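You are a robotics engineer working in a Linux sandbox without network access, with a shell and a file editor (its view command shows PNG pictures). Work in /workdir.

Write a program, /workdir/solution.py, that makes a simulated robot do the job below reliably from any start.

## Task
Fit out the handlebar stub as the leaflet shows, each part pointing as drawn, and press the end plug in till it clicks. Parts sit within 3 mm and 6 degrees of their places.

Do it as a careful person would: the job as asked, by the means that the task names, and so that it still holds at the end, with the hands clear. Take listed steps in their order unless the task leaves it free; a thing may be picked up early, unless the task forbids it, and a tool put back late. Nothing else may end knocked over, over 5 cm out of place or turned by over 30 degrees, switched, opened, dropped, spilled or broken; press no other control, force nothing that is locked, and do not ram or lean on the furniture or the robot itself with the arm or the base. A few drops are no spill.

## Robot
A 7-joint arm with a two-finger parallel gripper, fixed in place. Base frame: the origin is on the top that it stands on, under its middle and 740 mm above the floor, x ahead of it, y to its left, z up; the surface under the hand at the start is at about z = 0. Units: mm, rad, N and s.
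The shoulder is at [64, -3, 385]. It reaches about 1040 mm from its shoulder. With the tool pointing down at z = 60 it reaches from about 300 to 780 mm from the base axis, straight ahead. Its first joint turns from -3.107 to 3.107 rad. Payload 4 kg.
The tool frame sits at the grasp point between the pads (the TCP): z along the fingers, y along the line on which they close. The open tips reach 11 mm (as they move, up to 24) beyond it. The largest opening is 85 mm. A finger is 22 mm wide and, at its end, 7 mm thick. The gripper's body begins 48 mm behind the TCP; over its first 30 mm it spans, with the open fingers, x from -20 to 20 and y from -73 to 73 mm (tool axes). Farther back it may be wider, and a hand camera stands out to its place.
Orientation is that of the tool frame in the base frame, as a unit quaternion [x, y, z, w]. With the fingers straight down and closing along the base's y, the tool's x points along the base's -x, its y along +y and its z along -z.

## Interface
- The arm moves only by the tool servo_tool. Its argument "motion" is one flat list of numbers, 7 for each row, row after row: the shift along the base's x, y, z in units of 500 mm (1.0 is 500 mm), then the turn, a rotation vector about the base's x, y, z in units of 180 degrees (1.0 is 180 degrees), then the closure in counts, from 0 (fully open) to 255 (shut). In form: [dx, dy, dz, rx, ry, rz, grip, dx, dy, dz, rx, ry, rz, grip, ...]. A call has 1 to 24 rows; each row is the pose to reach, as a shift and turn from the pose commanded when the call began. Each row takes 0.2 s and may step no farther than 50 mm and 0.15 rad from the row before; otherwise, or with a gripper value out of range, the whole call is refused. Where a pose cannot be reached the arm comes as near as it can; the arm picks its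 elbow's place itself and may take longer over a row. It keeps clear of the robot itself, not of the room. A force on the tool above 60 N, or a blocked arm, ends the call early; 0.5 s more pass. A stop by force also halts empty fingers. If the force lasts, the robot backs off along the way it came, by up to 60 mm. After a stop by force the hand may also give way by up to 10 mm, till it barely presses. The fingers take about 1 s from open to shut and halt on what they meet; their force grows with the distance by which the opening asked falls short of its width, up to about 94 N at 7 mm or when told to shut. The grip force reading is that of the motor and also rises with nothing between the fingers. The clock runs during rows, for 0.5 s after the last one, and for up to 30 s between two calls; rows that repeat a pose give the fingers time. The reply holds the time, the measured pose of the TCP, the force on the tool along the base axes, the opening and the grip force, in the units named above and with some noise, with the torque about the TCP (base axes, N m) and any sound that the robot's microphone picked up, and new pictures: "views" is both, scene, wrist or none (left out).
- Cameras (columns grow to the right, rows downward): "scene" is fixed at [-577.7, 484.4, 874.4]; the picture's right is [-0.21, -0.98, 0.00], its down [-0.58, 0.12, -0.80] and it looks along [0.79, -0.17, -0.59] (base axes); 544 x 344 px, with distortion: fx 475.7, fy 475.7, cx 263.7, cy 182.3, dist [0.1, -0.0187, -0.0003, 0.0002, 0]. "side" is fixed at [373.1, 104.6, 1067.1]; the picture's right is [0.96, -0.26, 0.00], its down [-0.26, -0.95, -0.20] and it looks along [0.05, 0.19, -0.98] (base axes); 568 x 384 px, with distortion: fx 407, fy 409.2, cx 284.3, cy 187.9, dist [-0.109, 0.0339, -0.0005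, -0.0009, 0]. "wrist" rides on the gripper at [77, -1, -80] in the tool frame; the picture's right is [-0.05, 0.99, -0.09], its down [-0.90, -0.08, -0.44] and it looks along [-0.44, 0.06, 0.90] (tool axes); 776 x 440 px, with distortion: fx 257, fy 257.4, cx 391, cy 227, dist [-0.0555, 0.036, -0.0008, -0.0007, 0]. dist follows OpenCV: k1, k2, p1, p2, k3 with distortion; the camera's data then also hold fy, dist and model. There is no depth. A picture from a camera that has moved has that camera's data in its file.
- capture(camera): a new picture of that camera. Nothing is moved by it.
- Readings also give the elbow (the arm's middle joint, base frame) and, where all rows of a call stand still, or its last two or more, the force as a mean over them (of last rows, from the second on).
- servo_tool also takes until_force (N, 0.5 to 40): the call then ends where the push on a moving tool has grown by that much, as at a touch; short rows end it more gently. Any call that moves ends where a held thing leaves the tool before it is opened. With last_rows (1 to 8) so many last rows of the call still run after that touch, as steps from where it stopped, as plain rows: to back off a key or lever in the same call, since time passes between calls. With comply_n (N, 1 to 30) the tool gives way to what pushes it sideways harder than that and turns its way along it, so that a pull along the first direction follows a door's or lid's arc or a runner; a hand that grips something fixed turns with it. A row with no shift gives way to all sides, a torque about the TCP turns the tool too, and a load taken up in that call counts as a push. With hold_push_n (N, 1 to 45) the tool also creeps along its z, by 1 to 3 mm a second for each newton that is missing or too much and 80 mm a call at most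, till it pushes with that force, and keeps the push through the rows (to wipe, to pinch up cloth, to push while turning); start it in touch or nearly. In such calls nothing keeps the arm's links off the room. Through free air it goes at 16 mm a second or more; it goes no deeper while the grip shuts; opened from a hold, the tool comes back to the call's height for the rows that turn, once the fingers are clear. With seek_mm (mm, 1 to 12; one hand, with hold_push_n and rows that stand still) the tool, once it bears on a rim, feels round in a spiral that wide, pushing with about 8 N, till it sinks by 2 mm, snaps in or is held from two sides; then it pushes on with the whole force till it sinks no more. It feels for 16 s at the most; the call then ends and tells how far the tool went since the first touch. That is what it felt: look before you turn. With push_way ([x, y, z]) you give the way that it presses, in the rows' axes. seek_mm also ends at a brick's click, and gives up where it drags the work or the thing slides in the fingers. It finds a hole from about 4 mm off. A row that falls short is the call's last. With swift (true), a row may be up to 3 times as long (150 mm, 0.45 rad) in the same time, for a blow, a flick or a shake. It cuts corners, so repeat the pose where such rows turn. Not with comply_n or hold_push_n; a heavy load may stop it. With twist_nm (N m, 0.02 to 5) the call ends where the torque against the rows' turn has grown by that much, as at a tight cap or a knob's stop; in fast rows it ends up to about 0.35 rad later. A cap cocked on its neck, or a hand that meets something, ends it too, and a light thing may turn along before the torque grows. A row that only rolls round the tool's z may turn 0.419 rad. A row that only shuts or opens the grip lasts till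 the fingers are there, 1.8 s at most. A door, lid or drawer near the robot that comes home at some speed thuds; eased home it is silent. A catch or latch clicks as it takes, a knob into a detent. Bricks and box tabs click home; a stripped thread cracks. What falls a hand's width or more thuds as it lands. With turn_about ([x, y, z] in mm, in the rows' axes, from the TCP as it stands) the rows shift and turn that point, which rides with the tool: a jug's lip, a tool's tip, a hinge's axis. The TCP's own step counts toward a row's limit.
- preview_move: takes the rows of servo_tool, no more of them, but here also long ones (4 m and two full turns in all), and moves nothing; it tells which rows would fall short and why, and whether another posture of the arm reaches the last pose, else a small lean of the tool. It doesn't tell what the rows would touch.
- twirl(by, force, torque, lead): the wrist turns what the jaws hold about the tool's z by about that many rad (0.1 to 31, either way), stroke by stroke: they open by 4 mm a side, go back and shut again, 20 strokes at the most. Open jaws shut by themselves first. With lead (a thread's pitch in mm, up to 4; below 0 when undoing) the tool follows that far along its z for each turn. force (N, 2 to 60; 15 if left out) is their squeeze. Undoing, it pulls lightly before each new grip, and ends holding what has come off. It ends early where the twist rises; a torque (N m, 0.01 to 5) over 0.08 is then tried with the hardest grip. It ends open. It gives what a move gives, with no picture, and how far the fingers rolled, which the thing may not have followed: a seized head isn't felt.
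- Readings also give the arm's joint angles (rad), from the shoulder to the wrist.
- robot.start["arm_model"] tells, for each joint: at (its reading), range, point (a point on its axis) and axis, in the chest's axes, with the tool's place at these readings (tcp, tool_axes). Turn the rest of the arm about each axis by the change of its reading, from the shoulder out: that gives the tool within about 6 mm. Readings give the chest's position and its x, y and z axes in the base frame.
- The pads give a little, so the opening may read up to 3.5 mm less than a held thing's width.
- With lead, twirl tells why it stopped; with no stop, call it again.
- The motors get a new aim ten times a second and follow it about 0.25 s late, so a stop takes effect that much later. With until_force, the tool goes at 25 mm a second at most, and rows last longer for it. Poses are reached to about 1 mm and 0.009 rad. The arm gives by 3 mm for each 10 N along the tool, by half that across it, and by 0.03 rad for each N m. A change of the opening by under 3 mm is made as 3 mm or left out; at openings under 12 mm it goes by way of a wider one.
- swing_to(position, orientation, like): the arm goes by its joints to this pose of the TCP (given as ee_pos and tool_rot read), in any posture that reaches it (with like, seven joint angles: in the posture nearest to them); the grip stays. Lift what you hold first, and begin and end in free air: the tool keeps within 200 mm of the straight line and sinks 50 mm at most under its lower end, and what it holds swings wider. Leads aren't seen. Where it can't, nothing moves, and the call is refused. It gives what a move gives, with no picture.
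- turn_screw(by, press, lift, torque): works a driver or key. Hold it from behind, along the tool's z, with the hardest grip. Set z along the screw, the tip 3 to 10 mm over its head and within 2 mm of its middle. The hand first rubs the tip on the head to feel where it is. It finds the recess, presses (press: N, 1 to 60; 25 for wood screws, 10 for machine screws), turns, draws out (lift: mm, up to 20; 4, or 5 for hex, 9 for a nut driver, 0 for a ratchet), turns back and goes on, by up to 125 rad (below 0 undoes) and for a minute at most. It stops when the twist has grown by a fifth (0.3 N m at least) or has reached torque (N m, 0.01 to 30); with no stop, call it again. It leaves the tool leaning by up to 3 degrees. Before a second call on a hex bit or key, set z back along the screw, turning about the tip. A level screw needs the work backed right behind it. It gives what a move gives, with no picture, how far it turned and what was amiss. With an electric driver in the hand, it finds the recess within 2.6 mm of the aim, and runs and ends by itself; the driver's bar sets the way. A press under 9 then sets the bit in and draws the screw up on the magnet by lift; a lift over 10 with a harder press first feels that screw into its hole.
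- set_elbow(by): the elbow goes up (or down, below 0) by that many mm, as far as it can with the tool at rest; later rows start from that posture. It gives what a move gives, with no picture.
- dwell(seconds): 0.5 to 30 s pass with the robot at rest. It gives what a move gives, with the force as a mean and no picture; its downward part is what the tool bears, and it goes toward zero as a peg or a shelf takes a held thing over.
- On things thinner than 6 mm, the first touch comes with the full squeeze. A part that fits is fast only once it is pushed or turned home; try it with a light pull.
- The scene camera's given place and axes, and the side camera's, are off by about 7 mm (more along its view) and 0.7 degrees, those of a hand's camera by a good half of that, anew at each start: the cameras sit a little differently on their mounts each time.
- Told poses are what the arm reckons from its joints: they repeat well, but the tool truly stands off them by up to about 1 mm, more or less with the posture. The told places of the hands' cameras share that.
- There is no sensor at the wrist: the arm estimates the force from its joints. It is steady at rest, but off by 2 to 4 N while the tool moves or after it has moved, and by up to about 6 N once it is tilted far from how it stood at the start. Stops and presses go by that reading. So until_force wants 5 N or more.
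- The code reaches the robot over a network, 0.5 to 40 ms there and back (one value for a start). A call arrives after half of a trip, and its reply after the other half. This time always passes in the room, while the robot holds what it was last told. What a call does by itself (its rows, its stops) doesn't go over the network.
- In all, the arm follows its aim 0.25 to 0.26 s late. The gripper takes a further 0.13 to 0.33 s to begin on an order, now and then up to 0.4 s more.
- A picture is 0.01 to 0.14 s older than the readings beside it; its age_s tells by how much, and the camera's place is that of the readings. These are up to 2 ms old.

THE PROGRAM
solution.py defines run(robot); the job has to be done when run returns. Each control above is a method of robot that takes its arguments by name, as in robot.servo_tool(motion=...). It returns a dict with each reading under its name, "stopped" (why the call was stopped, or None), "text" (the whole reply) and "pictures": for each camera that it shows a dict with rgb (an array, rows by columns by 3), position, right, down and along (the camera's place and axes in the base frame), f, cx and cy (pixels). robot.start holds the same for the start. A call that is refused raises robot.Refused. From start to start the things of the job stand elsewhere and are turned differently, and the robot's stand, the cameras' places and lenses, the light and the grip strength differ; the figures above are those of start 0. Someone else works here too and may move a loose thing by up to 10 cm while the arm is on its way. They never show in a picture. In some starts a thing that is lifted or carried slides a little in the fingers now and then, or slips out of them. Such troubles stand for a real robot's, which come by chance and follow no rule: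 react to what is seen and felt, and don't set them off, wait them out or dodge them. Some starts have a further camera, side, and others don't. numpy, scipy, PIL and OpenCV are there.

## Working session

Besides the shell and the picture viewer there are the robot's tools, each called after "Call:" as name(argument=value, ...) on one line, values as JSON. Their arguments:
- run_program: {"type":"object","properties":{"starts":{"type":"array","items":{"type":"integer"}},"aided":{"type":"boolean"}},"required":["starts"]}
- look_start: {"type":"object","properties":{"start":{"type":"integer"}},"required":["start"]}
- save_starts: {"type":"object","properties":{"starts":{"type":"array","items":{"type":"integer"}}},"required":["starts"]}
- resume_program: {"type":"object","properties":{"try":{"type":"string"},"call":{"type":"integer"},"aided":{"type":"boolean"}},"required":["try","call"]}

Start 0 reads:
time_s: 0.0
ee_pos: [282.0, 363.4, 404.1]
tool_rot: [0.0, 1.0, 0.0, 0.0]
wrist_force: [0.0, 0.5, -0.1]
wrist_torque: [-0.06, 0.0, -0.01]
grip_width: 85.2
grip_force: 0.0
joint angles: [0.969, 0.291, -0.07, 1.518, 0.021, 1.33, 2.101]
elbow: [132.8, 96.1, 788.0]
chest position: [-0.0, 0.0, 384.8]
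chest axes: [[1.0, 0.0, 0.0], [0.0, 1.0, 0.0], [0.0, 0.0, 1.0]]
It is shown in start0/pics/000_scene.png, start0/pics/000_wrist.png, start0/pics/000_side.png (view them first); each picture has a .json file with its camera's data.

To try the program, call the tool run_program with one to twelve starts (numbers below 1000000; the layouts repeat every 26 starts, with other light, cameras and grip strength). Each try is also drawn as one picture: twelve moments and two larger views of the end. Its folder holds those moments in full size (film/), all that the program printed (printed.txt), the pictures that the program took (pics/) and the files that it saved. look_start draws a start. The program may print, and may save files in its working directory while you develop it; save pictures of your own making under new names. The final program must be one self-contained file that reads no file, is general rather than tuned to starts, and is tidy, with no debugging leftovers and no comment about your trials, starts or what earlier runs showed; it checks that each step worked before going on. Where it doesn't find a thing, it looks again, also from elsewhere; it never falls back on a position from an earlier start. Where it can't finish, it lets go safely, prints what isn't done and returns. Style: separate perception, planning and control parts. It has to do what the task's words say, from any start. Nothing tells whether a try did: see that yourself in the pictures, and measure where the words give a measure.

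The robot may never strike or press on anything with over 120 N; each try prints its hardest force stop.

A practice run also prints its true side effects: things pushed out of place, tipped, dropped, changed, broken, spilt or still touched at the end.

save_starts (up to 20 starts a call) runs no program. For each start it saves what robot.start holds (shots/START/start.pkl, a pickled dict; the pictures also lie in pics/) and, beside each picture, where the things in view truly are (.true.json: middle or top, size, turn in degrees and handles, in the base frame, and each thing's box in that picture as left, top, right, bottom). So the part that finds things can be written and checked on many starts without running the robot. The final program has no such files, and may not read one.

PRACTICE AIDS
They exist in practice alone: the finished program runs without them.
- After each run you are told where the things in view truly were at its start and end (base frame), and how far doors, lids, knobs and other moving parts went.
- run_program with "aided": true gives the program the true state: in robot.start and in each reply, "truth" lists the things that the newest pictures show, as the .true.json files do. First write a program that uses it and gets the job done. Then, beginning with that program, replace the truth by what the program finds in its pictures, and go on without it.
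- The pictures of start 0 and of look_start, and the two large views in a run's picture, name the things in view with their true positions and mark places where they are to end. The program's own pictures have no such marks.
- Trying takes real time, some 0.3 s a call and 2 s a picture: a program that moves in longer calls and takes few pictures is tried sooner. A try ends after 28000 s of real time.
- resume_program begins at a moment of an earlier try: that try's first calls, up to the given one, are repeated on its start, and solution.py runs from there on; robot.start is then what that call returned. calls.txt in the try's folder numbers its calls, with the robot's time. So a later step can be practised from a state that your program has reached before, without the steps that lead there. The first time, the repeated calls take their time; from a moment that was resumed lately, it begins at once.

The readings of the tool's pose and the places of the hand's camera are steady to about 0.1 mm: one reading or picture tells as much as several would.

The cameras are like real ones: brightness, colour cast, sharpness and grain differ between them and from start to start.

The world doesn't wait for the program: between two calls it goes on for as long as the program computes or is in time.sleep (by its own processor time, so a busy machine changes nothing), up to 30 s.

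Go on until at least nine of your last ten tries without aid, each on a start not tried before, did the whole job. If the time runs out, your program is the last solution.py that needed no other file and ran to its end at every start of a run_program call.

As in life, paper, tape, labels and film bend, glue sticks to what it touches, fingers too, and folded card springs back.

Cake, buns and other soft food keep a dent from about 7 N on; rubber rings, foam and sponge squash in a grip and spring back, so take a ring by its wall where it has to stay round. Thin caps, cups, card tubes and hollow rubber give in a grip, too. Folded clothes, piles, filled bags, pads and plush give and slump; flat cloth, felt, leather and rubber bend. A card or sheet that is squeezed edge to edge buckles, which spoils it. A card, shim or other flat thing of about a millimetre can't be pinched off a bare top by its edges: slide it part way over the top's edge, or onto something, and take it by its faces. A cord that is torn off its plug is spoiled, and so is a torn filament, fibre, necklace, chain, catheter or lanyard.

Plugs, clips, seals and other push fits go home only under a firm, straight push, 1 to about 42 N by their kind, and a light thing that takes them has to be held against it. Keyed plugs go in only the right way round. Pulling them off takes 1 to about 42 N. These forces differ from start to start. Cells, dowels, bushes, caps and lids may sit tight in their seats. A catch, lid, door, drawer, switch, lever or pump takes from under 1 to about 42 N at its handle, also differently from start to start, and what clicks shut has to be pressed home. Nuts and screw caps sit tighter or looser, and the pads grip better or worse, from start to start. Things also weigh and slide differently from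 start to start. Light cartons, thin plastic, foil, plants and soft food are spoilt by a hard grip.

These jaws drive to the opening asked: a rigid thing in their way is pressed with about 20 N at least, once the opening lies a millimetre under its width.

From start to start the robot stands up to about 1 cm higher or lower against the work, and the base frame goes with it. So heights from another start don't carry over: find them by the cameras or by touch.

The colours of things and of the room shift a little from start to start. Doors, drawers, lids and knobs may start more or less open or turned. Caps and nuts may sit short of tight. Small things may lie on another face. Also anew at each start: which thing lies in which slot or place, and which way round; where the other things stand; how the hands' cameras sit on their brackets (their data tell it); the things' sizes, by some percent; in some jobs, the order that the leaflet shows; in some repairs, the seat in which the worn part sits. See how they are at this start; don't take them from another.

```bash
cd /workdir; ls -laR . | head -50; cat start0/pics/*.json; nproc; free -g; python3 -c "import cv2, numpy, scipy; print(cv2.__version__, numpy.__version__, scipy.__version__)"; pip list 2>/dev/null
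```

```text
.:
total 16
drwxr-xr-x  4 agent agent 4096 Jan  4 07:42 .
drwxr-xr-x 22 root  root  4096 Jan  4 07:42 ..
drwxr-xr-x  2 agent agent 4096 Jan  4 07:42 pics
drwxr-xr-x  3 agent agent 4096 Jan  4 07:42 start0

./pics:
total 8
drwxr-xr-x 2 agent agent 4096 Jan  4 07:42 .
drwxr-xr-x 4 agent agent 4096 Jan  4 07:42 ..

./start0:
total 12
drwxr-xr-x 3 agent agent 4096 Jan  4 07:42 .
drwxr-xr-x 4 agent agent 4096 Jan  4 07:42 ..
drwxr-xr-x 2 agent agent 4096 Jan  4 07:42 pics

./start0/pics:
total 944
drwxr-xr-x 2 agent agent   4096 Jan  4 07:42 .
drwxr-xr-x 3 agent agent   4096 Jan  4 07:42 ..
-rw-r--r-- 1 agent agent    273 Jan  1  1970 000_scene.json
-rw-r--r-- 1 agent agent 257862 Jan  1  1970 000_scene.png
-rw-r--r-- 1 agent agent    273 Jan  1  1970 000_side.json
-rw-r--r-- 1 agent agent 272378 Jan  1  1970 000_side.png
-rw-r--r-- 1 agent agent    273 Jan  1  1970 000_wrist.json
-rw-r--r-- 1 agent agent 411386 Jan  1  1970 000_wrist.png
{"position": [-577.7, 484.4, 874.4], "right": [-0.2076, -0.9782, 0.0], "down": [-0.5807, 0.1232, -0.8048], "along": [0.7872, -0.1671, -0.5936], "f": 475.7, "cx": 263.7, "cy": 182.3, "fy": 475.7, "dist": [0.1, -0.0187, -0.0003, 0.0002, 0], "model": "radial", "age_s": 0.051}{"position": [373.1, 104.6, 1067.1], "right": [0.9649, -0.2625, 0.0], "down": [-0.2573, -0.9458, -0.1979], "along": [0.052, 0.191, -0.9802], "f": 407.0, "cx": 284.3, "cy": 187.9, "fy": 409.2, "dist": [-0.109, 0.0339, -0.0005, -0.0009, 0], "model": "radial", "age_s": 0.036}{"position": [204.3, 361.7, 483.9], "right": [0.0453, 0.9948, 0.0911], "down": [0.8969, -0.0807, 0.4348], "along": [0.4399, 0.062, -0.8959], "f": 257.0, "cx": 391.0, "cy": 227.0, "fy": 257.4, "dist": [-0.0555, 0.036, -0.0008, -0.0007, 0], "model": "radial", "age_s": 0.022}2
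               total        used        free      shared  buff/cache   available
Mem:               3           0           3           0           0           3
Swap:              0           0           0
4.12.0 2.3.5 1.16.1
```

View /workdir/start0/pics/000_scene.png

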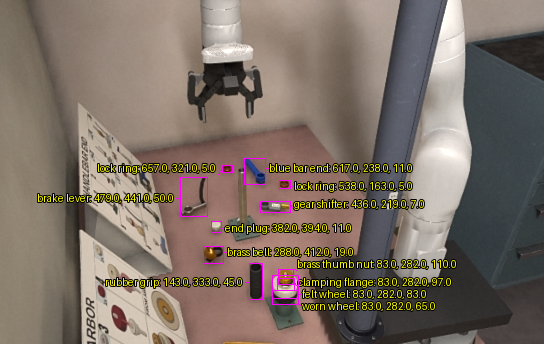

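View /workdir/start0/pics/000_wrist.png

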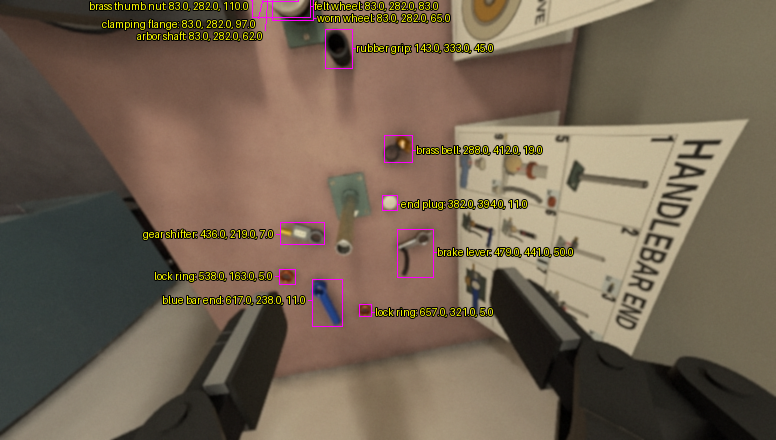

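View /workdir/start0/pics/000_side.png

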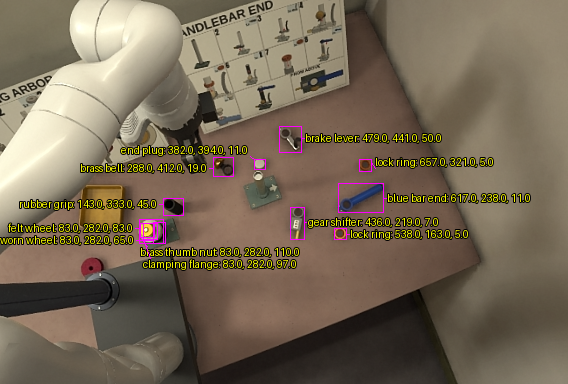

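Call:
save_starts(starts=[0,1,2,3,4,5,6,7,8,9,10,11,12,13,14,15,16,17,18,19])

```text
shots/0: start.pkl, pics/000_scene.true.json, pics/000_wrist.true.json, pics/000_side.true.json
shots/1: start.pkl, pics/000_scene.true.json, pics/000_wrist.true.json, pics/000_side.true.json
shots/2: start.pkl, pics/000_scene.true.json, pics/000_wrist.true.json, pics/000_side.true.json
shots/3: start.pkl, pics/000_scene.true.json, pics/000_wrist.true.json, pics/000_side.true.json
shots/4: start.pkl, pics/000_scene.true.json, pics/000_wrist.true.json, pics/000_side.true.json
shots/5: start.pkl, pics/000_scene.true.json, pics/000_wrist.true.json, pics/000_side.true.json
shots/6: start.pkl, pics/000_scene.true.json, pics/000_wrist.true.json, pics/000_side.true.json
shots/7: start.pkl, pics/000_scene.true.json, pics/000_wrist.true.json, pics/000_side.true.json
shots/8: start.pkl, pics/000_scene.true.json, pics/000_wrist.true.json, pics/000_side.true.json
shots/9: start.pkl, pics/000_scene.true.json, pics/000_wrist.true.json, pics/000_side.true.json
shots/10: start.pkl, pics/000_scene.true.json, pics/000_wrist.true.json, pics/000_side.true.json
shots/11: start.pkl, pics/000_scene.true.json, pics/000_wrist.true.json, pics/000_side.true.json
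shots/12: start.pkl, pics/000_scene.true.json, pics/000_wrist.true.json, pics/000_side.true.json
shots/13: start.pkl, pics/000_scene.true.json, pics/000_wrist.true.json, pics/000_side.true.json
shots/14: start.pkl, pics/000_scene.true.json, pics/000_wrist.true.json, pics/000_side.true.json
shots/15: start.pkl, pics/000_scene.true.json, pics/000_wrist.true.json, pics/000_side.true.json
shots/16: start.pkl, pics/000_scene.true.json, pics/000_wrist.true.json, pics/000_side.true.json
shots/17: start.pkl, pics/000_scene.true.json, pics/000_wrist.true.json, pics/000_side.true.json
shots/18: start.pkl, pics/000_scene.true.json, pics/000_wrist.true.json, pics/000_side.true.json
shots/19: start.pkl, pics/000_scene.true.json, pics/000_wrist.true.json, pics/000_side.true.json
```

```bash
cd /workdir; ls -R shots | head -40; ls pics | head; cat shots/0/pics/*wrist.true.json
```

```text
shots:
0
1
10
11
12
13
14
15
16
17
18
19
2
3
4
5
6
7
8
9

shots/0:
pics
start.pkl

shots/0/pics:
000_scene.json
000_scene.png
000_scene.true.json
000_side.json
000_side.png
000_side.true.json
000_wrist.json
000_wrist.png
000_wrist.true.json

shots/1:
pics
start.pkl
{"time_s": 0.0, "things": [{"name": "gear shifter", "centre": [436.0, 219.0, 7.0], "size": [84.0, 31.0, 13.0], "yaw": 64.0, "tilt": 0, "foot_top_z": [0.0, 13.0], "box": [280, 222, 324, 244]}, {"name": "brake lever", "centre": [479.0, 441.0, 50.0], "size": [84.0, 30.0, 100.0], "yaw": -68.0, "tilt": 0, "foot_top_z": [0.0, 100.0], "box": [397, 229, 433, 277]}, {"name": "brass bell", "centre": [288.0, 412.0, 19.0], "size": [34.0, 53.0, 38.0], "yaw": -139.0, "tilt": 0, "foot_top_z": [0.0, 37.0], "box": [384, 135, 412, 162]}, {"name": "lock ring", "centre": [657.0, 321.0, 5.0], "size": [31.0, 31.0, 10.0], "yaw": -64.0, "tilt": 0, "foot_top_z":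 [0.0, 10.0], "box": [359, 304, 371, 316]}, {"name": "rubber grip", "centre": [143.0, 333.0, 45.0], "size": [30.0, 30.0, 91.0], "yaw": 31.0, "tilt": 0, "foot_top_z": [0.0, 91.0], "box": [325, 29, 352, 68]}, {"name": "lock ring", "centre": [538.0, 163.0, 5.0], "size": [31.0, 31.0, 10.0], "yaw": 38.0, "tilt": 0, "foot_top_z": [0.0, 10.0], "box": [279, 269, 295, 284]}, {"name": "blue bar end", "centre": [617.0, 238.0, 11.0], "size": [131.0, 32.0, 23.0], "yaw": 12.0, "tilt": 1, "foot_top_z": [-1.0, 23.0], "box": [312, 279, 342, 326]}, {"name": "end plug", "centre": [382.0, 394.0, 11.0], "size": [27.0, 27.0, 22.0], "yaw": -112.0, "tilt": 0, "foot_top_z": [0.0, 22.0], "box": [382, 195, 397, 210]}, {"name": "brass thumb nut", "centre": [83.0, 282.0, 110.0], "size": [32.0, 32.0, 16.0], "yaw": 6.0, "tilt": 0, "foot_top_z": [102.0, 117.0], "box": [255, -57, 293, -7]}, {"name": "clamping flange", "centre": [83.0, 282.0, 97.0], "size": [36.0, 36.0, 9.0], "yaw": 6.0, "tilt": 0, "foot_top_z": [92.0, 101.0], "box": [262, -45, 298, 1]}, {"name": "felt wheel", "centre": [83.0, 282.0, 83.0], "size": [56.0, 56.0, 18.0], "yaw": 6.0, "tilt": 0, "foot_top_z": [74.0, 92.0], "box": [252, -59, 310, 17]}, {"name": "worn wheel", "centre": [83.0, 282.0, 65.0], "size": [56.0, 56.0, 18.0], "yaw": 6.0, "tilt": 0, "foot_top_z": [56.0, 74.0], "box": [272, -23, 313, 20]}, {"name": "arbor shaft", "centre": [83.0, 282.0, 62.0], "size": [22.0, 25.0, 113.0], "yaw": 6.0, "tilt": 0, "foot_top_z": [6.0, 119.0], "box": [269, -40, 279, -25]}]}
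```

Call:
save_starts(starts=[20,21,22,23,24,25,26,27,28,29,30,31,32,33,34,35,36,37,38,39])

```text
shots/20: start.pkl, pics/000_scene.true.json, pics/000_wrist.true.json, pics/000_side.true.json
shots/21: start.pkl, pics/000_scene.true.json, pics/000_wrist.true.json, pics/000_side.true.json
shots/22: start.pkl, pics/000_scene.true.json, pics/000_wrist.true.json, pics/000_side.true.json
shots/23: start.pkl, pics/000_scene.true.json, pics/000_wrist.true.json, pics/000_side.true.json
shots/24: start.pkl, pics/000_scene.true.json, pics/000_wrist.true.json, pics/000_side.true.json
shots/25: start.pkl, pics/000_scene.true.json, pics/000_wrist.true.json, pics/000_side.true.json
shots/26: start.pkl, pics/000_scene.true.json, pics/000_wrist.true.json, pics/000_side.true.json
shots/27: start.pkl, pics/000_scene.true.json, pics/000_wrist.true.json, pics/000_side.true.json
shots/28: start.pkl, pics/000_scene.true.json, pics/000_wrist.true.json, pics/000_side.true.json
shots/29: start.pkl, pics/000_scene.true.json, pics/000_wrist.true.json, pics/000_side.true.json
shots/30: start.pkl, pics/000_scene.true.json, pics/000_wrist.true.json, pics/000_side.true.json
shots/31: start.pkl, pics/000_scene.true.json, pics/000_wrist.true.json, pics/000_side.true.json
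shots/32: start.pkl, pics/000_scene.true.json, pics/000_wrist.true.json, pics/000_side.true.json
shots/33: start.pkl, pics/000_scene.true.json, pics/000_wrist.true.json, pics/000_side.true.json
shots/34: start.pkl, pics/000_scene.true.json, pics/000_wrist.true.json, pics/000_side.true.json
shots/35: start.pkl, pics/000_scene.true.json, pics/000_wrist.true.json, pics/000_side.true.json
shots/36: start.pkl, pics/000_scene.true.json, pics/000_wrist.true.json, pics/000_side.true.json
shots/37: start.pkl, pics/000_scene.true.json, pics/000_wrist.true.json, pics/000_side.true.json
shots/38: start.pkl, pics/000_scene.true.json, pics/000_wrist.true.json, pics/000_side.true.json
shots/39: start.pkl, pics/000_scene.true.json, pics/000_wrist.true.json, pics/000_side.true.json
```

```bash
cd /workdir; cat > /tmp/a.py <<'E'
import pickle, json, numpy as np, cv2
s=pickle.load(open('shots/0/start.pkl','rb'))
for k,v in s.items():
    if k!='pictures': print(k,v)
for k,v in s['pictures'].items():
    print(k,{a:(b if a!='rgb' else b.shape) for a,b in v.items()})
for i in range(20):
    s=pickle.load(open(f'shots/{i}/start.pkl','rb'))
    print(i,s['ee_pos'],s['tool_rot'],{k:(v['rgb'].shape,v['f'],v['position']) for k,v in s['pictures'].items()})
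    T={}
    for c in s['pictures']:
        for t in json.load(open(f'shots/{i}/pics/000_{c}.true.json'))['things']:
            T[(t['name'],tuple(t['centre']))]=t
    for k in sorted(T):
        t=T[k]; print('    ',t['name'],t['centre'],t['size'],t['yaw'],t['tilt'],t['foot_top_z'], [x for x in t if x not in('name','centre','size','yaw','tilt','foot_top_z','box')])
E
python3 /tmp/a.py
```

```text
stopped None
text time_s: 0.0
ee_pos: [282.0, 363.4, 404.1]
tool_rot: [0.0, 1.0, 0.0, 0.0]
wrist_force: [0.0, 0.5, -0.1]
wrist_torque: [-0.06, 0.0, -0.01]
grip_width: 85.2
grip_force: 0.0
joint angles: [0.969, 0.291, -0.07, 1.518, 0.021, 1.33, 2.101]
elbow: [132.8, 96.1, 788.0]
chest position: [-0.0, 0.0, 384.8]
chest axes: [[1.0, 0.0, 0.0], [0.0, 1.0, 0.0], [0.0, 0.0, 1.0]]
time_s 0.0
ee_pos [282.0, 363.4, 404.1]
tool_rot [0.0, 1.0, 0.0, 0.0]
wrist_force [0.0, 0.5, -0.1]
wrist_torque [-0.06, 0.0, -0.01]
grip_width 85.2
grip_force 0.0
joint angles [0.969, 0.291, -0.07, 1.518, 0.021, 1.33, 2.101]
elbow [132.8, 96.1, 788.0]
chest position [-0.0, 0.0, 384.8]
chest axes [[1.0, 0.0, 0.0], [0.0, 1.0, 0.0], [0.0, 0.0, 1.0]]
arm_model {'at': [0.96831, 0.29217, -0.06946, 1.51879, 0.02077, 1.33064, 2.1012], 'range': [[-3.05433, 3.05433], [-2.19911, 2.19911], [-3.05433, 3.05433], [0.03491, 2.53073], [-3.05433, 3.05433], [-2.04204, 2.04204], [-3.05433, 3.05433]], 'point': [[60.0, 0.0, -128.3], [64.4, -3.0, 0.0], [104.0, 43.3, 201.5], [132.9, 96.4, 403.1], [229.9, 274.3, 353.8], [281.9, 363.1, 328.7], [281.8, 363.3, 161.2]], 'axis': [[0.0, 0.0, 1.0], [-0.8239, 0.5667, 0.0], [-0.1632, -0.2373, -0.9576], [-0.8596, 0.5105, 0.02], [-0.492, -0.8377, 0.2371], [-0.8623, 0.5064, -0.0002], [-0.0006, -0.0007, 1.0]], 'slides': [False, False, False, False, False, False, False], 'tcp': [281.9, 363.4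, 19.2], 'tool_axes': [[-1.0, 0.0006, -0.0006], [0.0006, 1.0, 0.0007], [0.0006, 0.0007, -1.0]]}
scene {'position': array([-577.7,  484.4,  874.4]), 'right': array([-0.2076, -0.9782,  0.    ]), 'down': array([-0.5807,  0.1232, -0.8048]), 'along': array([ 0.7872, -0.1671, -0.5936]), 'f': 475.7, 'cx': 263.7, 'cy': 182.3, 'fy': 475.7, 'dist': array([ 0.1   , -0.0187, -0.0003,  0.0002,  0.    ]), 'model': 'radial', 'age_s': 0.051, 'rgb': (344, 544, 3)}
wrist {'position': array([204.3, 361.7, 483.9]), 'right': array([0.0453, 0.9948, 0.0911]), 'down': array([ 0.8969, -0.0807,  0.4348]), 'along': array([ 0.4399,  0.062 , -0.8959]), 'f': 257.0, 'cx': 391.0, 'cy': 227.0, 'fy': 257.4, 'dist': array([-0.0555,  0.036 , -0.0008, -0.0007,  0.    ]), 'model': 'radial', 'age_s': 0.022, 'rgb': (440, 776, 3)}
side {'position': array([ 373.1,  104.6, 1067.1]), 'right': array([ 0.9649, -0.2625,  0.    ]), 'down': array([-0.2573, -0.9458, -0.1979]), 'along': array([ 0.052 ,  0.191 , -0.9802]), 'f': 407.0, 'cx': 284.3, 'cy': 187.9, 'fy': 409.2, 'dist': array([-0.109 ,  0.0339, -0.0005, -0.0009,  0.    ]), 'model': 'radial', 'age_s': 0.036, 'rgb': (384, 568, 3)}
0 [282.0, 363.4, 404.1] [0.0, 1.0, 0.0, 0.0] {'scene': ((344, 544, 3), 475.7, array([-577.7,  484.4,  874.4])), 'wrist': ((440, 776, 3), 257.0, array([204.3, 361.7, 483.9])), 'side': ((384, 568, 3), 407.0, array([ 373.1,  104.6, 1067.1]))}
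     arbor shaft [83.0, 282.0, 62.0] [22.0, 25.0, 113.0] 6.0 0 [6.0, 119.0] []
     blue bar end [617.0, 238.0, 11.0] [131.0, 32.0, 23.0] 12.0 1 [-1.0, 23.0] []
     brake lever [479.0, 441.0, 50.0] [84.0, 30.0, 100.0] -68.0 0 [0.0, 100.0] []
     brass bell [288.0, 412.0, 19.0] [34.0, 53.0, 38.0] -139.0 0 [0.0, 37.0] []
     brass thumb nut [83.0, 282.0, 110.0] [32.0, 32.0, 16.0] 6.0 0 [102.0, 117.0] []
     clamping flange [83.0, 282.0, 97.0] [36.0, 36.0, 9.0] 6.0 0 [92.0, 101.0] []
     end plug [382.0, 394.0, 11.0] [27.0, 27.0, 22.0] -112.0 0 [0.0, 22.0] []
     felt wheel [83.0, 282.0, 83.0] [56.0, 56.0, 18.0] 6.0 0 [74.0, 92.0] []
     gear shifter [436.0, 219.0, 7.0] [84.0, 31.0, 13.0] 64.0 0 [0.0, 13.0] []
     lock ring [538.0, 163.0, 5.0] [31.0, 31.0, 10.0] 38.0 0 [0.0, 10.0] []
     lock ring [657.0, 321.0, 5.0] [31.0, 31.0, 10.0] -64.0 0 [0.0, 10.0] []
     rubber grip [143.0, 333.0, 45.0] [30.0, 30.0, 91.0] 31.0 0 [0.0, 91.0] []
     worn wheel [83.0, 282.0, 65.0] [56.0, 56.0, 18.0] 6.0 0 [56.0, 74.0] []
1 [383.5, 182.7, 380.3] [0.0, 1.0, 0.0, 0.0] {'scene': ((344, 544, 3), 417.6, array([  81.1, -276.1,  682.1])), 'wrist': ((440, 776, 3), 256.5, array([305.5, 176.7, 460.8])), 'side': ((384, 568, 3), 463.0, array([ 690. ,  127.6, 1056.1]))}
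     arbor shaft [256.0, 223.0, 58.0] [23.0, 26.0, 117.0] 1.0 0 [0.0, 116.0] []
     blue bar end [636.0, 105.0, 6.0] [142.0, 34.0, 25.0] 135.0 1 [-7.0, 19.0] []
     brake lever [784.0, 69.0, 48.0] [91.0, 33.0, 108.0] 149.0 0 [-6.0, 102.0] []
     brass bell [806.0, 301.0, 14.0] [37.0, 58.0, 41.0] -118.0 0 [-6.0, 34.0] []
     brass thumb nut [256.0, 223.0, 107.0] [33.0, 33.0, 16.0] 1.0 0 [98.0, 115.0] []
     clamping flange [256.0, 223.0, 93.0] [37.0, 37.0, 9.0] 1.0 0 [89.0, 98.0] []
     end plug [591.0, 349.0, 5.0] [29.0, 29.0, 24.0] -20.0 0 [-6.0, 17.0] []
     felt wheel [256.0, 223.0, 80.0] [57.0, 57.0, 18.0] 1.0 0 [70.0, 89.0] []
     gear shifter [663.0, 272.0, 1.0] [91.0, 33.0, 15.0] -134.0 0 [-6.0, 8.0] []
     lock ring [453.0, 122.0, -1.0] [33.0, 33.0, 11.0] 29.0 0 [-6.0, 4.0] []
     lock ring [891.0, 297.0, -1.0] [33.0, 33.0, 11.0] 90.0 0 [-6.0, 4.0] []
     rubber grip [366.0, 122.0, 43.0] [32.0, 32.0, 98.0] -175.0 0 [-6.0, 92.0] []
     worn wheel [256.0, 223.0, 61.0] [57.0, 57.0, 18.0] 1.0 0 [52.0, 70.0] []
2 [450.8, 207.5, 422.2] [0.0, 1.0, 0.0, 0.0] {'scene': ((344, 544, 3), 466.4, array([-128.1,  336.7,  813.8])), 'wrist': ((440, 776, 3), 187.3, array([366.5, 212.1, 504. ])), 'side': ((384, 568, 3), 451.2, array([ 704.8,   29.2, 1044.3]))}
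     blue bar end [525.0, 144.0, 3.0] [144.0, 35.0, 25.0] 110.0 1 [-10.0, 17.0] []
     brake lever [352.0, 162.0, 46.0] [92.0, 33.0, 110.0] 43.0 0 [-9.0, 101.0] []
     brass bell [717.0, 334.0, 12.0] [38.0, 58.0, 41.0] -171.0 0 [-9.0, 32.0] []
     end plug [246.0, 208.0, 3.0] [29.0, 29.0, 24.0] -142.0 0 [-9.0, 15.0] []
     gear shifter [580.0, 274.0, -2.0] [92.0, 34.0, 15.0] -47.0 0 [-9.0, 6.0] []
     lock ring [496.0, 321.0, -4.0] [34.0, 34.0, 11.0] -14.0 0 [-9.0, 2.0] []
     lock ring [670.0, 104.0, -4.0] [34.0, 34.0, 11.0] 131.0 0 [-9.0, 2.0] []
     rubber grip [336.0, 372.0, 41.0] [33.0, 33.0, 100.0] -132.0 0 [-9.0, 91.0] []
3 [536.5, -81.9, 385.5] [0.001, 1.0, 0.0, 0.0] {'scene': ((344, 544, 3), 471.0, array([  67.8, -412.4,  695.8])), 'wrist': ((440, 776, 3), 255.2, array([462. , -82.9, 465.6])), 'side': ((384, 568, 3), 395.1, array([ 774.5, -147.1, 1028.4]))}
     blue bar end [623.0, 56.0, 7.0] [148.0, 36.0, 26.0] 157.0 1 [-6.0, 21.0] []
     brake lever [410.0, 378.0, 51.0] [94.0, 34.0, 113.0] -71.0 0 [-5.0, 107.0] []
     brass bell [584.0, 287.0, 16.0] [39.0, 60.0, 42.0] 109.0 0 [-5.0, 37.0] []
     end plug [467.0, 348.0, 7.0] [30.0, 30.0, 25.0] 11.0 0 [-5.0, 19.0] []
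     gear shifter [772.0, 362.0, 2.0] [94.0, 35.0, 15.0] -46.0 0 [-5.0, 10.0] []
     lock ring [408.0, 149.0, 0.0] [35.0, 35.0, 11.0] -72.0 0 [-5.0, 6.0] []
     lock ring [545.0, 207.0, 0.0] [35.0, 35.0, 11.0] 40.0 0 [-5.0, 6.0] []
     rubber grip [323.0, 273.0, 46.0] [33.0, 33.0, 103.0] -124.0 0 [-5.0, 97.0] []
4 [447.4, -105.6, 441.3] [0.0, 1.0, -0.001, 0.0] {'scene': ((344, 544, 3), 475.7, array([-62. , 343.5, 880.3])), 'wrist': ((440, 776, 3), 236.9, array([ 363. , -105.9,  522.2])), 'side': ((384, 568, 3), 388.9, array([ 642. ,  -94.8, 1064.7]))}
     blue bar end [478.0, 155.0, 10.0] [138.0, 33.0, 24.0] -24.0 1 [-3.0, 23.0] []
     brake lever [385.0, 304.0, 51.0] [88.0, 32.0, 105.0] 75.0 0 [-2.0, 104.0] []
     brass bell [603.0, 76.0, 18.0] [36.0, 56.0, 39.0] -151.0 0 [-2.0, 38.0] []
     end plug [326.0, 260.0, 10.0] [28.0, 28.0, 23.0] -102.0 0 [-2.0, 21.0] []
     gear shifter [551.0, 324.0, 5.0] [88.0, 32.0, 14.0] -109.0 0 [-2.0, 12.0] []
     lock ring [300.0, 197.0, 3.0] [32.0, 32.0, 10.0] -68.0 0 [-2.0, 9.0] []
     lock ring [670.0, 258.0, 3.0] [32.0, 32.0, 10.0] 176.0 0 [-2.0, 9.0] []
     rubber grip [667.0, 415.0, 46.0] [31.0, 31.0, 96.0] -143.0 0 [-2.0, 94.0] []
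5 [249.5, 386.5, 445.1] [0.0, 1.0, 0.0, 0.0] {'scene': ((344, 544, 3), 466.4, array([-480.5,  190.9, 1038.4])), 'wrist': ((440, 776, 3), 193.2, array([174. , 385.1, 524.3])), 'side': ((384, 568, 3), 379.8, array([ 560.8,   26.1, 1095. ]))}
     blue bar end [326.0, 68.0, 7.0] [141.0, 34.0, 25.0] 14.0 1 [-6.0, 20.0] []
     brake lever [350.0, 326.0, 49.0] [90.0, 33.0, 108.0] -14.0 0 [-5.0, 103.0] []
     brass bell [618.0, 208.0, 15.0] [37.0, 57.0, 41.0] 166.0 0 [-5.0, 36.0] []
     brass thumb nut [55.0, 263.0, 100.0] [30.0, 30.0, 15.0] -2.0 0 [92.0, 107.0] []
     clamping flange [55.0, 263.0, 88.0] [34.0, 34.0, 9.0] -2.0 0 [83.0, 92.0] []
     end plug [509.0, 363.0, 7.0] [29.0, 29.0, 24.0] -23.0 0 [-5.0, 19.0] []
     felt wheel [55.0, 263.0, 75.0] [53.0, 53.0, 17.0] -2.0 0 [66.0, 83.0] []
     gear shifter [704.0, 291.0, 2.0] [90.0, 33.0, 14.0] 104.0 0 [-5.0, 9.0] []
     lock ring [486.0, 313.0, 0.0] [33.0, 33.0, 11.0] -165.0 0 [-5.0, 6.0] []
     lock ring [566.0, 267.0, 0.0] [33.0, 33.0, 11.0] 56.0 0 [-5.0, 6.0] []
     rubber grip [175.0, 218.0, 44.0] [32.0, 32.0, 98.0] -99.0 0 [-5.0, 93.0] []
6 [457.4, -105.0, 399.7] [0.0, 1.0, 0.0, 0.0] {'scene': ((344, 544, 3), 471.0, array([  53.8, -177.2,  821.7])), 'wrist': ((440, 776, 3), 200.6, array([ 380.2, -112.1,  480.1])), 'side': ((384, 568, 3), 403.1, array([ 766.3, -115.9, 1061.3]))}
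     blue bar end [863.0, 153.0, 6.0] [146.0, 35.0, 26.0] 51.0 1 [-8.0, 19.0] []
     brake lever [584.0, 221.0, 49.0] [93.0, 34.0, 112.0] 125.0 0 [-7.0, 105.0] []
     brass bell [705.0, 276.0, 14.0] [38.0, 59.0, 42.0] 172.0 0 [-7.0, 35.0] []
     end plug [376.0, 241.0, 6.0] [30.0, 30.0, 25.0] 113.0 0 [-7.0, 18.0] []
     gear shifter [532.0, 50.0, 1.0] [93.0, 34.0, 15.0] 152.0 0 [-7.0, 8.0] []
     lock ring [409.0, 306.0, -1.0] [34.0, 34.0, 11.0] 77.0 0 [-7.0, 4.0] []
     lock ring [708.0, 29.0, -1.0] [34.0, 34.0, 11.0] -52.0 0 [-7.0, 4.0] []
     rubber grip [427.0, 55.0, 44.0] [33.0, 33.0, 101.0] -7.0 0 [-7.0, 95.0] []
7 [25.1, -458.5, 414.1] [-0.001, 1.0, 0.001, -0.001] {'scene': ((344, 544, 3), 355.8, array([465.6, 191.4, 912. ])), 'wrist': ((440, 776, 3), 211.8, array([ -60.5, -459.2,  497.8])), 'side': ((384, 568, 3), 472.5, array([ 102. , -664.1, 1053.8]))}
     blue bar end [375.0, -93.0, 7.0] [142.0, 34.0, 25.0] 77.0 1 [-6.0, 20.0] []
     brake lever [398.0, -314.0, 49.0] [91.0, 33.0, 108.0] -99.0 0 [-5.0, 103.0] []
     brass bell [120.0, -337.0, 15.0] [37.0, 58.0, 41.0] -96.0 0 [-5.0, 35.0] []
     end plug [333.0, -299.0, 7.0] [29.0, 29.0, 24.0] -70.0 0 [-5.0, 18.0] []
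     gear shifter [101.0, -415.0, 2.0] [91.0, 33.0, 15.0] 57.0 0 [-5.0, 9.0] []
     lock ring [93.0, -519.0, 0.0] [33.0, 33.0, 11.0] -139.0 0 [-5.0, 5.0] []
     lock ring [367.0, -481.0, 0.0] [33.0, 33.0, 11.0] 93.0 0 [-5.0, 5.0] []
     rubber grip [167.0, -220.0, 44.0] [32.0, 32.0, 98.0] 162.0 0 [-5.0, 93.0] []
8 [485.2, 244.6, 351.0] [0.0, 1.0, 0.0, 0.0] {'scene': ((344, 544, 3), 475.7, array([-102.8,  421.2,  738.4])), 'wrist': ((440, 776, 3), 283.4, array([407.8, 249.5, 433.4])), 'side': ((384, 568, 3), 491.5, array([-998.4, -529.6, 1479. ]))}
     blue bar end [344.0, 353.0, 11.0] [140.0, 34.0, 25.0] -85.0 1 [-2.0, 24.0] []
     brake lever [515.0, 429.0, 53.0] [90.0, 32.0, 107.0] 165.0 0 [-1.0, 106.0] []
     brass bell [673.0, 349.0, 19.0] [37.0, 57.0, 40.0] -68.0 0 [-1.0, 39.0] []
     brass thumb nut [178.0, 266.0, 102.0] [30.0, 30.0, 15.0] -1.0 0 [95.0, 110.0] []
     clamping flange [178.0, 266.0, 90.0] [34.0, 34.0, 8.0] -1.0 0 [86.0, 94.0] []
     end plug [697.0, 160.0, 11.0] [29.0, 29.0, 24.0] 95.0 0 [-1.0, 23.0] []
     felt wheel [178.0, 266.0, 78.0] [52.0, 52.0, 17.0] -1.0 0 [69.0, 86.0] []
     gear shifter [571.0, 126.0, 6.0] [90.0, 33.0, 14.0] -112.0 0 [-1.0, 13.0] []
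     handlebar leaflet [641.0, 576.0, 132.0] [422.0, 194.0, 267.0] -3.0 0 [-1.0, 266.0] []
     lock ring [409.0, 79.0, 4.0] [33.0, 33.0, 10.0] 85.0 0 [-1.0, 10.0] []
     lock ring [598.0, 257.0, 4.0] [33.0, 33.0, 10.0] 67.0 0 [-1.0, 10.0] []
     rubber grip [394.0, 207.0, 48.0] [32.0, 32.0, 97.0] -64.0 0 [-1.0, 97.0] []
     worn wheel [178.0, 266.0, 61.0] [52.0, 52.0, 17.0] -1.0 0 [52.0, 69.0] []
9 [458.1, -41.1, 413.5] [0.001, 1.0, 0.0, 0.001] {'scene': ((344, 544, 3), 475.7, array([  79.9, -178.8,  845.4])), 'wrist': ((440, 776, 3), 169.7, array([377.7, -46.9, 487.3])), 'side': ((384, 568, 3), 411.3, array([ 751.5, -195.2, 1002.4]))}
     blue bar end [497.0, 290.0, 3.0] [127.0, 31.0, 22.0] 49.0 1 [-9.0, 14.0] []
     brake lever [633.0, 224.0, 40.0] [81.0, 29.0, 97.0] 163.0 0 [-8.0, 89.0] []
     brass bell [593.0, 85.0, 10.0] [33.0, 52.0, 36.0] 94.0 0 [-8.0, 28.0] []
     end plug [377.0, 116.0, 2.0] [26.0, 26.0, 21.0] -33.0 0 [-8.0, 13.0] []
     gear shifter [670.0, 9.0, -2.0] [81.0, 30.0, 13.0] -61.0 0 [-8.0, 5.0] []
     lock ring [375.0, 252.0, -4.0] [30.0, 30.0, 9.0] -128.0 0 [-8.0, 1.0] []
     lock ring [805.0, 149.0, -4.0] [30.0, 30.0, 9.0] 159.0 0 [-8.0, 1.0] []
     rubber grip [436.0, 208.0, 36.0] [29.0, 29.0, 88.0] 177.0 0 [-8.0, 80.0] []
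10 [500.1, 212.3, 435.3] [0.0, 1.0, 0.0, 0.0] {'scene': ((344, 544, 3), 461.8, array([ 29.9, -85.2, 904.7])), 'wrist': ((440, 776, 3), 221.1, array([422.7, 216.7, 518.3])), 'side': ((384, 568, 3), 467.6, array([ 567. ,  350.3, 1079.2]))}
     blue bar end [704.0, 301.0, 7.0] [138.0, 33.0, 24.0] -62.0 1 [-5.0, 20.0] []
     brake lever [206.0, 405.0, 48.0] [88.0, 32.0, 106.0] 97.0 0 [-4.0, 101.0] []
     brass bell [670.0, 459.0, 15.0] [36.0, 56.0, 40.0] -60.0 0 [-4.0, 35.0] []
     end plug [331.0, 184.0, 7.0] [28.0, 28.0, 23.0] 73.0 0 [-4.0, 19.0] []
     gear shifter [393.0, 158.0, 3.0] [88.0, 32.0, 14.0] 2.0 0 [-4.0, 10.0] []
     lock ring [376.0, 457.0, 1.0] [32.0, 32.0, 10.0] -9.0 0 [-4.0, 6.0] []
     lock ring [491.0, 414.0, 1.0] [32.0, 32.0, 10.0] -39.0 0 [-4.0, 6.0] []
     rubber grip [318.0, 259.0, 44.0] [31.0, 31.0, 96.0] -92.0 0 [-4.0, 92.0] []
11 [441.3, -163.5, 375.0] [0.0, 1.0, 0.0, 0.001] {'scene': ((344, 544, 3), 461.8, array([362.9, 245. , 919.7])), 'wrist': ((440, 776, 3), 282.1, array([ 363.4, -167.1,  459.1])), 'side': ((384, 568, 3), 429.9, array([  49.3, -477.2, 1044.5]))}
     arbor shaft [202.0, 25.0, 57.0] [23.0, 27.0, 120.0] -52.0 0 [-3.0, 117.0] []
     blue bar end [220.0, -165.0, 2.0] [132.0, 32.0, 23.0] -54.0 1 [-10.0, 15.0] []
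     brake lever [453.0, -377.0, 42.0] [84.0, 30.0, 101.0] -108.0 0 [-9.0, 92.0] []
     brass bell [295.0, -349.0, 10.0] [35.0, 54.0, 38.0] -104.0 0 [-9.0, 29.0] []
     brass thumb nut [202.0, 25.0, 107.0] [34.0, 34.0, 17.0] -52.0 0 [99.0, 115.0] []
     clamping flange [202.0, 25.0, 93.0] [38.0, 38.0, 9.0] -52.0 0 [89.0, 98.0] []
     end plug [346.0, -246.0, 2.0] [27.0, 27.0, 22.0] -97.0 0 [-9.0, 13.0] []
     felt wheel [202.0, 25.0, 79.0] [59.0, 59.0, 19.0] -52.0 0 [70.0, 89.0] []
     gear shifter [536.0, -404.0, -2.0] [84.0, 31.0, 14.0] -155.0 0 [-9.0, 5.0] []
     handlebar leaflet [701.0, -117.0, 115.0] [392.0, 180.0, 248.0] -52.0 0 [-9.0, 239.0] []
     lock ring [457.0, -85.0, -4.0] [31.0, 31.0, 10.0] -51.0 0 [-9.0, 1.0] []
     lock ring [500.0, -277.0, -4.0] [31.0, 31.0, 10.0] 73.0 0 [-9.0, 1.0] []
     rubber grip [573.0, -249.0, 37.0] [30.0, 30.0, 92.0] -144.0 0 [-9.0, 83.0] []
     worn wheel [202.0, 25.0, 60.0] [59.0, 59.0, 19.0] -52.0 0 [51.0, 70.0] []
12 [-21.8, 375.7, 439.8] [0.0, 1.0, 0.001, 0.0] {'scene': ((344, 544, 3), 466.4, array([  68.2, -665.6,  855.2])), 'wrist': ((440, 776, 3), 204.3, array([-98.8, 377.6, 522.7])), 'side': ((384, 568, 3), 357.4, array([ 663.8,  265.6, 1131.5]))}
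     arbor leaflet [-100.0, 443.0, 136.0] [452.0, 207.0, 286.0] 43.0 0 [-6.0, 279.0] []
     blue bar end [288.0, 331.0, 6.0] [148.0, 36.0, 26.0] -41.0 1 [-7.0, 20.0] []
     brake lever [449.0, 388.0, 50.0] [95.0, 34.0, 113.0] -21.0 0 [-6.0, 107.0] []
     brass bell [572.0, 503.0, 15.0] [39.0, 60.0, 42.0] -42.0 0 [-6.0, 36.0] []
     brass thumb nut [204.0, 289.0, 113.0] [35.0, 35.0, 17.0] 43.0 0 [105.0, 122.0] []
     clamping flange [204.0, 289.0, 99.0] [39.0, 39.0, 10.0] 43.0 0 [94.0, 104.0] []
     end plug [563.0, 371.0, 6.0] [30.0, 30.0, 25.0] 165.0 0 [-6.0, 19.0] []
     felt wheel [204.0, 289.0, 85.0] [61.0, 61.0, 19.0] 43.0 0 [75.0, 94.0] []
     gear shifter [615.0, 605.0, 1.0] [95.0, 35.0, 15.0] 19.0 0 [-6.0, 9.0] []
     lock ring [360.0, 597.0, -1.0] [35.0, 35.0, 11.0] -178.0 0 [-6.0, 5.0] []
     lock ring [506.0, 677.0, -1.0] [35.0, 35.0, 11.0] -19.0 0 [-6.0, 5.0] []
     rubber grip [260.0, 515.0, 45.0] [34.0, 34.0, 103.0] 11.0 0 [-6.0, 96.0] []
     worn wheel [204.0, 289.0, 65.0] [61.0, 61.0, 19.0] 43.0 0 [55.0, 75.0] []
13 [162.8, 386.1, 420.8] [0.0, 1.0, 0.0, 0.0] {'scene': ((344, 544, 3), 445.7, array([-209.6,  456.8,  918.5])), 'wrist': ((440, 776, 3), 184.5, array([ 79.5, 379.1, 503.7])), 'side': ((384, 568, 3), 439.5, array([ 450.5,  457.8, 1074.7]))}
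     arbor shaft [1.0, 348.0, 58.0] [22.0, 25.0, 112.0] 44.0 0 [3.0, 114.0] []
     blue bar end [262.0, 419.0, 8.0] [138.0, 33.0, 24.0] -42.0 1 [-4.0, 21.0] []
     brake lever [229.0, 676.0, 49.0] [88.0, 32.0, 106.0] -97.0 0 [-3.0, 102.0] []
     brass bell [394.0, 768.0, 16.0] [36.0, 56.0, 40.0] -150.0 0 [-3.0, 36.0] []
     brass thumb nut [1.0, 348.0, 105.0] [31.0, 31.0, 16.0] 44.0 0 [97.0, 113.0] []
     clamping flange [1.0, 348.0, 92.0] [35.0, 35.0, 9.0] 44.0 0 [88.0, 97.0] []
     end plug [219.0, 385.0, 8.0] [28.0, 28.0, 23.0] 141.0 0 [-3.0, 20.0] []
     felt wheel [1.0, 348.0, 79.0] [55.0, 55.0, 18.0] 44.0 0 [70.0, 88.0] []
     gear shifter [132.0, 612.0, 4.0] [88.0, 32.0, 14.0] 49.0 0 [-3.0, 11.0] []
     lock ring [295.0, 631.0, 2.0] [32.0, 32.0, 10.0] -68.0 0 [-3.0, 7.0] []
     lock ring [469.0, 638.0, 2.0] [32.0, 32.0, 10.0] -146.0 0 [-3.0, 7.0] []
     rubber grip [32.0, 465.0, 45.0] [31.0, 31.0, 96.0] 85.0 0 [-3.0, 93.0] []
     worn wheel [1.0, 348.0, 61.0] [55.0, 55.0, 18.0] 44.0 0 [53.0, 70.0] []
14 [399.2, 259.0, 420.8] [0.0, 1.0, 0.0, 0.0] {'scene': ((344, 544, 3), 461.8, array([   1.5, -389.8,  748. ])), 'wrist': ((440, 776, 3), 208.7, array([322.7, 256.3, 501.1])), 'side': ((384, 568, 3), 382.8, array([ 702.4, -103.6, 1064.7]))}
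     arbor shaft [166.0, 198.0, 53.0] [22.0, 25.0, 112.0] 2.0 0 [-2.0, 109.0] []
     blue bar end [556.0, -13.0, 3.0] [129.0, 31.0, 23.0] 12.0 1 [-9.0, 15.0] []
     brake lever [326.0, 179.0, 41.0] [82.0, 30.0, 98.0] 43.0 0 [-8.0, 90.0] []
     brass bell [502.0, 109.0, 10.0] [34.0, 52.0, 37.0] 97.0 0 [-8.0, 29.0] []
     brass thumb nut [166.0, 198.0, 100.0] [31.0, 31.0, 16.0] 2.0 0 [92.0, 108.0] []
     clamping flange [166.0, 198.0, 87.0] [35.0, 35.0, 9.0] 2.0 0 [83.0, 92.0] []
     end plug [619.0, 287.0, 3.0] [26.0, 26.0, 22.0] 110.0 0 [-8.0, 13.0] []
     felt wheel [166.0, 198.0, 74.0] [55.0, 55.0, 18.0] 2.0 0 [65.0, 83.0] []
     gear shifter [711.0, 252.0, -2.0] [82.0, 30.0, 13.0] -36.0 0 [-8.0, 5.0] []
     handlebar leaflet [535.0, 524.0, 134.0] [452.0, 207.0, 285.0] 1.0 0 [-8.0, 277.0] []
     lock ring [444.0, 334.0, -3.0] [30.0, 30.0, 10.0] -94.0 0 [-8.0, 1.0] []
     lock ring [493.0, 341.0, -3.0] [30.0, 30.0, 10.0] 126.0 0 [-8.0, 1.0] []
     rubber grip [518.0, 180.0, 36.0] [29.0, 29.0, 89.0] 146.0 0 [-8.0, 81.0] []
     worn wheel [166.0, 198.0, 56.0] [55.0, 55.0, 18.0] 2.0 0 [48.0, 65.0] []
15 [374.9, -266.0, 463.7] [0.0, 1.0, 0.0, 0.0] {'scene': ((344, 544, 3), 408.0, array([248.7, 382. , 825.4])), 'wrist': ((440, 776, 3), 192.7, array([ 293.6, -265.1,  547.4])), 'side': ((384, 568, 3), 451.9, array([ 449.6, -462.3, 1020.6]))}
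     blue bar end [411.0, -53.0, 4.0] [134.0, 32.0, 24.0] 36.0 1 [-8.0, 17.0] []
     brake lever [498.0, 96.0, 44.0] [86.0, 31.0, 103.0] -103.0 0 [-7.0, 95.0] []
     brass bell [558.0, -203.0, 12.0] [35.0, 54.0, 38.0] 30.0 0 [-7.0, 31.0] []
     end plug [614.0, -112.0, 4.0] [27.0, 27.0, 23.0] -92.0 0 [-7.0, 15.0] []
     gear shifter [740.0, -262.0, 0.0] [86.0, 31.0, 14.0] -13.0 0 [-7.0, 6.0] []
     lock ring [376.0, -281.0, -2.0] [31.0, 31.0, 10.0] 78.0 0 [-7.0, 3.0] []
     lock ring [464.0, -229.0, -2.0] [31.0, 31.0, 10.0] -38.0 0 [-7.0, 3.0] []
     rubber grip [392.0, 112.0, 39.0] [30.0, 30.0, 93.0] -58.0 0 [-7.0, 86.0] []
16 [370.2, 323.4, 383.6] [0.0, 1.0, 0.0, 0.0] {'scene': ((344, 544, 3), 475.5, array([ 47.3,  13.7, 889.3])), 'wrist': ((440, 776, 3), 206.9, array([294. , 323. , 464.9])), 'side': ((384, 568, 3), 491.5, array([ 533.7,  510.9, 1057.7]))}
     blue bar end [283.0, 382.0, 7.0] [133.0, 32.0, 23.0] 50.0 1 [-5.0, 19.0] []
     brake lever [114.0, 467.0, 46.0] [85.0, 31.0, 101.0] -5.0 0 [-4.0, 97.0] []
     brass bell [367.0, 790.0, 15.0] [35.0, 54.0, 38.0] -101.0 0 [-4.0, 34.0] []
     end plug [303.0, 526.0, 7.0] [27.0, 27.0, 22.0] -171.0 0 [-4.0, 18.0] []
     gear shifter [202.0, 675.0, 2.0] [85.0, 31.0, 14.0] 105.0 0 [-4.0, 9.0] []
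     lock ring [-18.0, 538.0, 0.0] [31.0, 31.0, 10.0] 122.0 0 [-4.0, 5.0] []
     lock ring [361.0, 469.0, 0.0] [31.0, 31.0, 10.0] 102.0 0 [-4.0, 5.0] []
     rubber grip [86.0, 373.0, 42.0] [30.0, 30.0, 92.0] -104.0 0 [-4.0, 88.0] []
17 [334.4, 325.8, 375.4] [0.0, 1.0, 0.0, 0.0] {'scene': ((344, 544, 3), 466.4, array([-120. ,  442.8,  622.3])), 'wrist': ((440, 776, 3), 169.8, array([254.5, 326.7, 456.2])), 'side': ((384, 568, 3), 364.8, array([ 831.1,   16.8, 1029.6]))}
     arbor leaflet [121.0, 581.0, 137.0] [454.0, 208.0, 287.0] -2.0 0 [-7.0, 280.0] []
     arbor shaft [229.0, 257.0, 60.0] [23.0, 27.0, 120.0] -2.0 0 [0.0, 120.0] []
     blue bar end [629.0, 221.0, 4.0] [126.0, 30.0, 22.0] 50.0 1 [-7.0, 16.0] []
     brake lever [501.0, 192.0, 42.0] [81.0, 29.0, 97.0] -33.0 0 [-7.0, 90.0] []
     brass bell [544.0, 108.0, 12.0] [33.0, 51.0, 36.0] -87.0 0 [-7.0, 30.0] []
     brass thumb nut [229.0, 257.0, 110.0] [34.0, 34.0, 17.0] -2.0 0 [102.0, 118.0] []
     clamping flange [229.0, 257.0, 96.0] [38.0, 38.0, 9.0] -2.0 0 [92.0, 101.0] []
     end plug [431.0, 249.0, 4.0] [26.0, 26.0, 21.0] -5.0 0 [-7.0, 15.0] []
     felt wheel [229.0, 257.0, 82.0] [59.0, 59.0, 19.0] -2.0 0 [73.0, 92.0] []
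     gear shifter [781.0, 123.0, 0.0] [81.0, 30.0, 13.0] -54.0 0 [-7.0, 6.0] []
     lock ring [468.0, 357.0, -2.0] [30.0, 30.0, 9.0] 19.0 0 [-7.0, 3.0] []
     lock ring [597.0, 303.0, -2.0] [30.0, 30.0, 9.0] 158.0 0 [-7.0, 3.0] []
     rubber grip [388.0, 355.0, 37.0] [29.0, 29.0, 88.0] -163.0 0 [-7.0, 81.0] []
     worn wheel [229.0, 257.0, 63.0] [59.0, 59.0, 19.0] -2.0 0 [54.0, 73.0] []
18 [400.8, 226.2, 461.0] [-0.001, 1.0, 0.001, 0.001] {'scene': ((344, 544, 3), 401.0, array([ 159.8, -125.4,  913.7])), 'wrist': ((440, 776, 3), 233.9, array([317.8, 218.8, 540.8])), 'side': ((384, 568, 3), 447.8, array([ 753.7,  230.5, 1058.3]))}
     blue bar end [800.0, 218.0, 2.0] [134.0, 32.0, 23.0] -53.0 1 [-10.0, 14.0] []
     brake lever [662.0, 149.0, 42.0] [85.0, 31.0, 102.0] 164.0 0 [-9.0, 93.0] []
     brass bell [537.0, 269.0, 10.0] [35.0, 54.0, 38.0] 21.0 0 [-9.0, 29.0] []
     brass thumb nut [169.0, 229.0, 103.0] [32.0, 32.0, 16.0] 2.0 0 [94.0, 111.0] []
     clamping flange [169.0, 229.0, 89.0] [37.0, 37.0, 9.0] 2.0 0 [85.0, 94.0] []
     end plug [296.0, 67.0, 2.0] [27.0, 27.0, 22.0] 56.0 0 [-9.0, 13.0] []
     felt wheel [169.0, 229.0, 76.0] [57.0, 57.0, 18.0] 2.0 0 [67.0, 85.0] []
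     gear shifter [429.0, 142.0, -3.0] [85.0, 31.0, 14.0] 25.0 0 [-9.0, 4.0] []
     lock ring [338.0, 328.0, -4.0] [31.0, 31.0, 10.0] -78.0 0 [-9.0, 0.0] []
     lock ring [704.0, 386.0, -4.0] [31.0, 31.0, 10.0] 11.0 0 [-9.0, 0.0] []
     rubber grip [342.0, 249.0, 37.0] [30.0, 30.0, 93.0] 107.0 0 [-9.0, 83.0] []
19 [454.0, 298.5, 363.3] [0.0, 1.0, 0.0, 0.0] {'scene': ((344, 544, 3), 475.7, array([ 843.9, -142. ,  907.5])), 'wrist': ((440, 776, 3), 175.1, array([372.8, 303.1, 441.9])), 'side': ((384, 568, 3), 472.3, array([ 407.5, -160.9, 1355.9]))}
     arbor shaft [196.0, 236.0, 58.0] [22.0, 26.0, 115.0] 3.0 0 [1.0, 116.0] []
     blue bar end [327.0, 268.0, 7.0] [146.0, 35.0, 26.0] -134.0 1 [-6.0, 21.0] []
     brake lever [481.0, 175.0, 50.0] [94.0, 34.0, 112.0] 28.0 0 [-5.0, 106.0] []
     brass bell [684.0, 324.0, 16.0] [39.0, 59.0, 42.0] 137.0 0 [-5.0, 36.0] []
     brass thumb nut [196.0, 236.0, 106.0] [32.0, 32.0, 16.0] 3.0 0 [98.0, 114.0] []
     clamping flange [196.0, 236.0, 93.0] [36.0, 36.0, 9.0] 3.0 0 [88.0, 98.0] []
     end plug [660.0, 201.0, 7.0] [30.0, 30.0, 25.0] -128.0 0 [-5.0, 19.0] []
     felt wheel [196.0, 236.0, 79.0] [57.0, 57.0, 18.0] 3.0 0 [70.0, 88.0] []
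     gear shifter [438.0, 400.0, 2.0] [94.0, 34.0, 15.0] 114.0 0 [-5.0, 10.0] []
     handlebar leaflet [564.0, 570.0, 121.0] [400.0, 184.0, 253.0] 2.0 0 [-5.0, 247.0] []
     lock ring [521.0, 108.0, 0.0] [34.0, 34.0, 11.0] -130.0 0 [-5.0, 5.0] []
     lock ring [555.0, 349.0, 0.0] [34.0, 34.0, 11.0] 23.0 0 [-5.0, 5.0] []
     rubber grip [593.0, 193.0, 45.0] [33.0, 33.0, 102.0] 165.0 0 [-5.0, 96.0] []
     worn wheel [196.0, 236.0, 61.0] [57.0, 57.0, 18.0] 3.0 0 [52.0, 70.0] []
```

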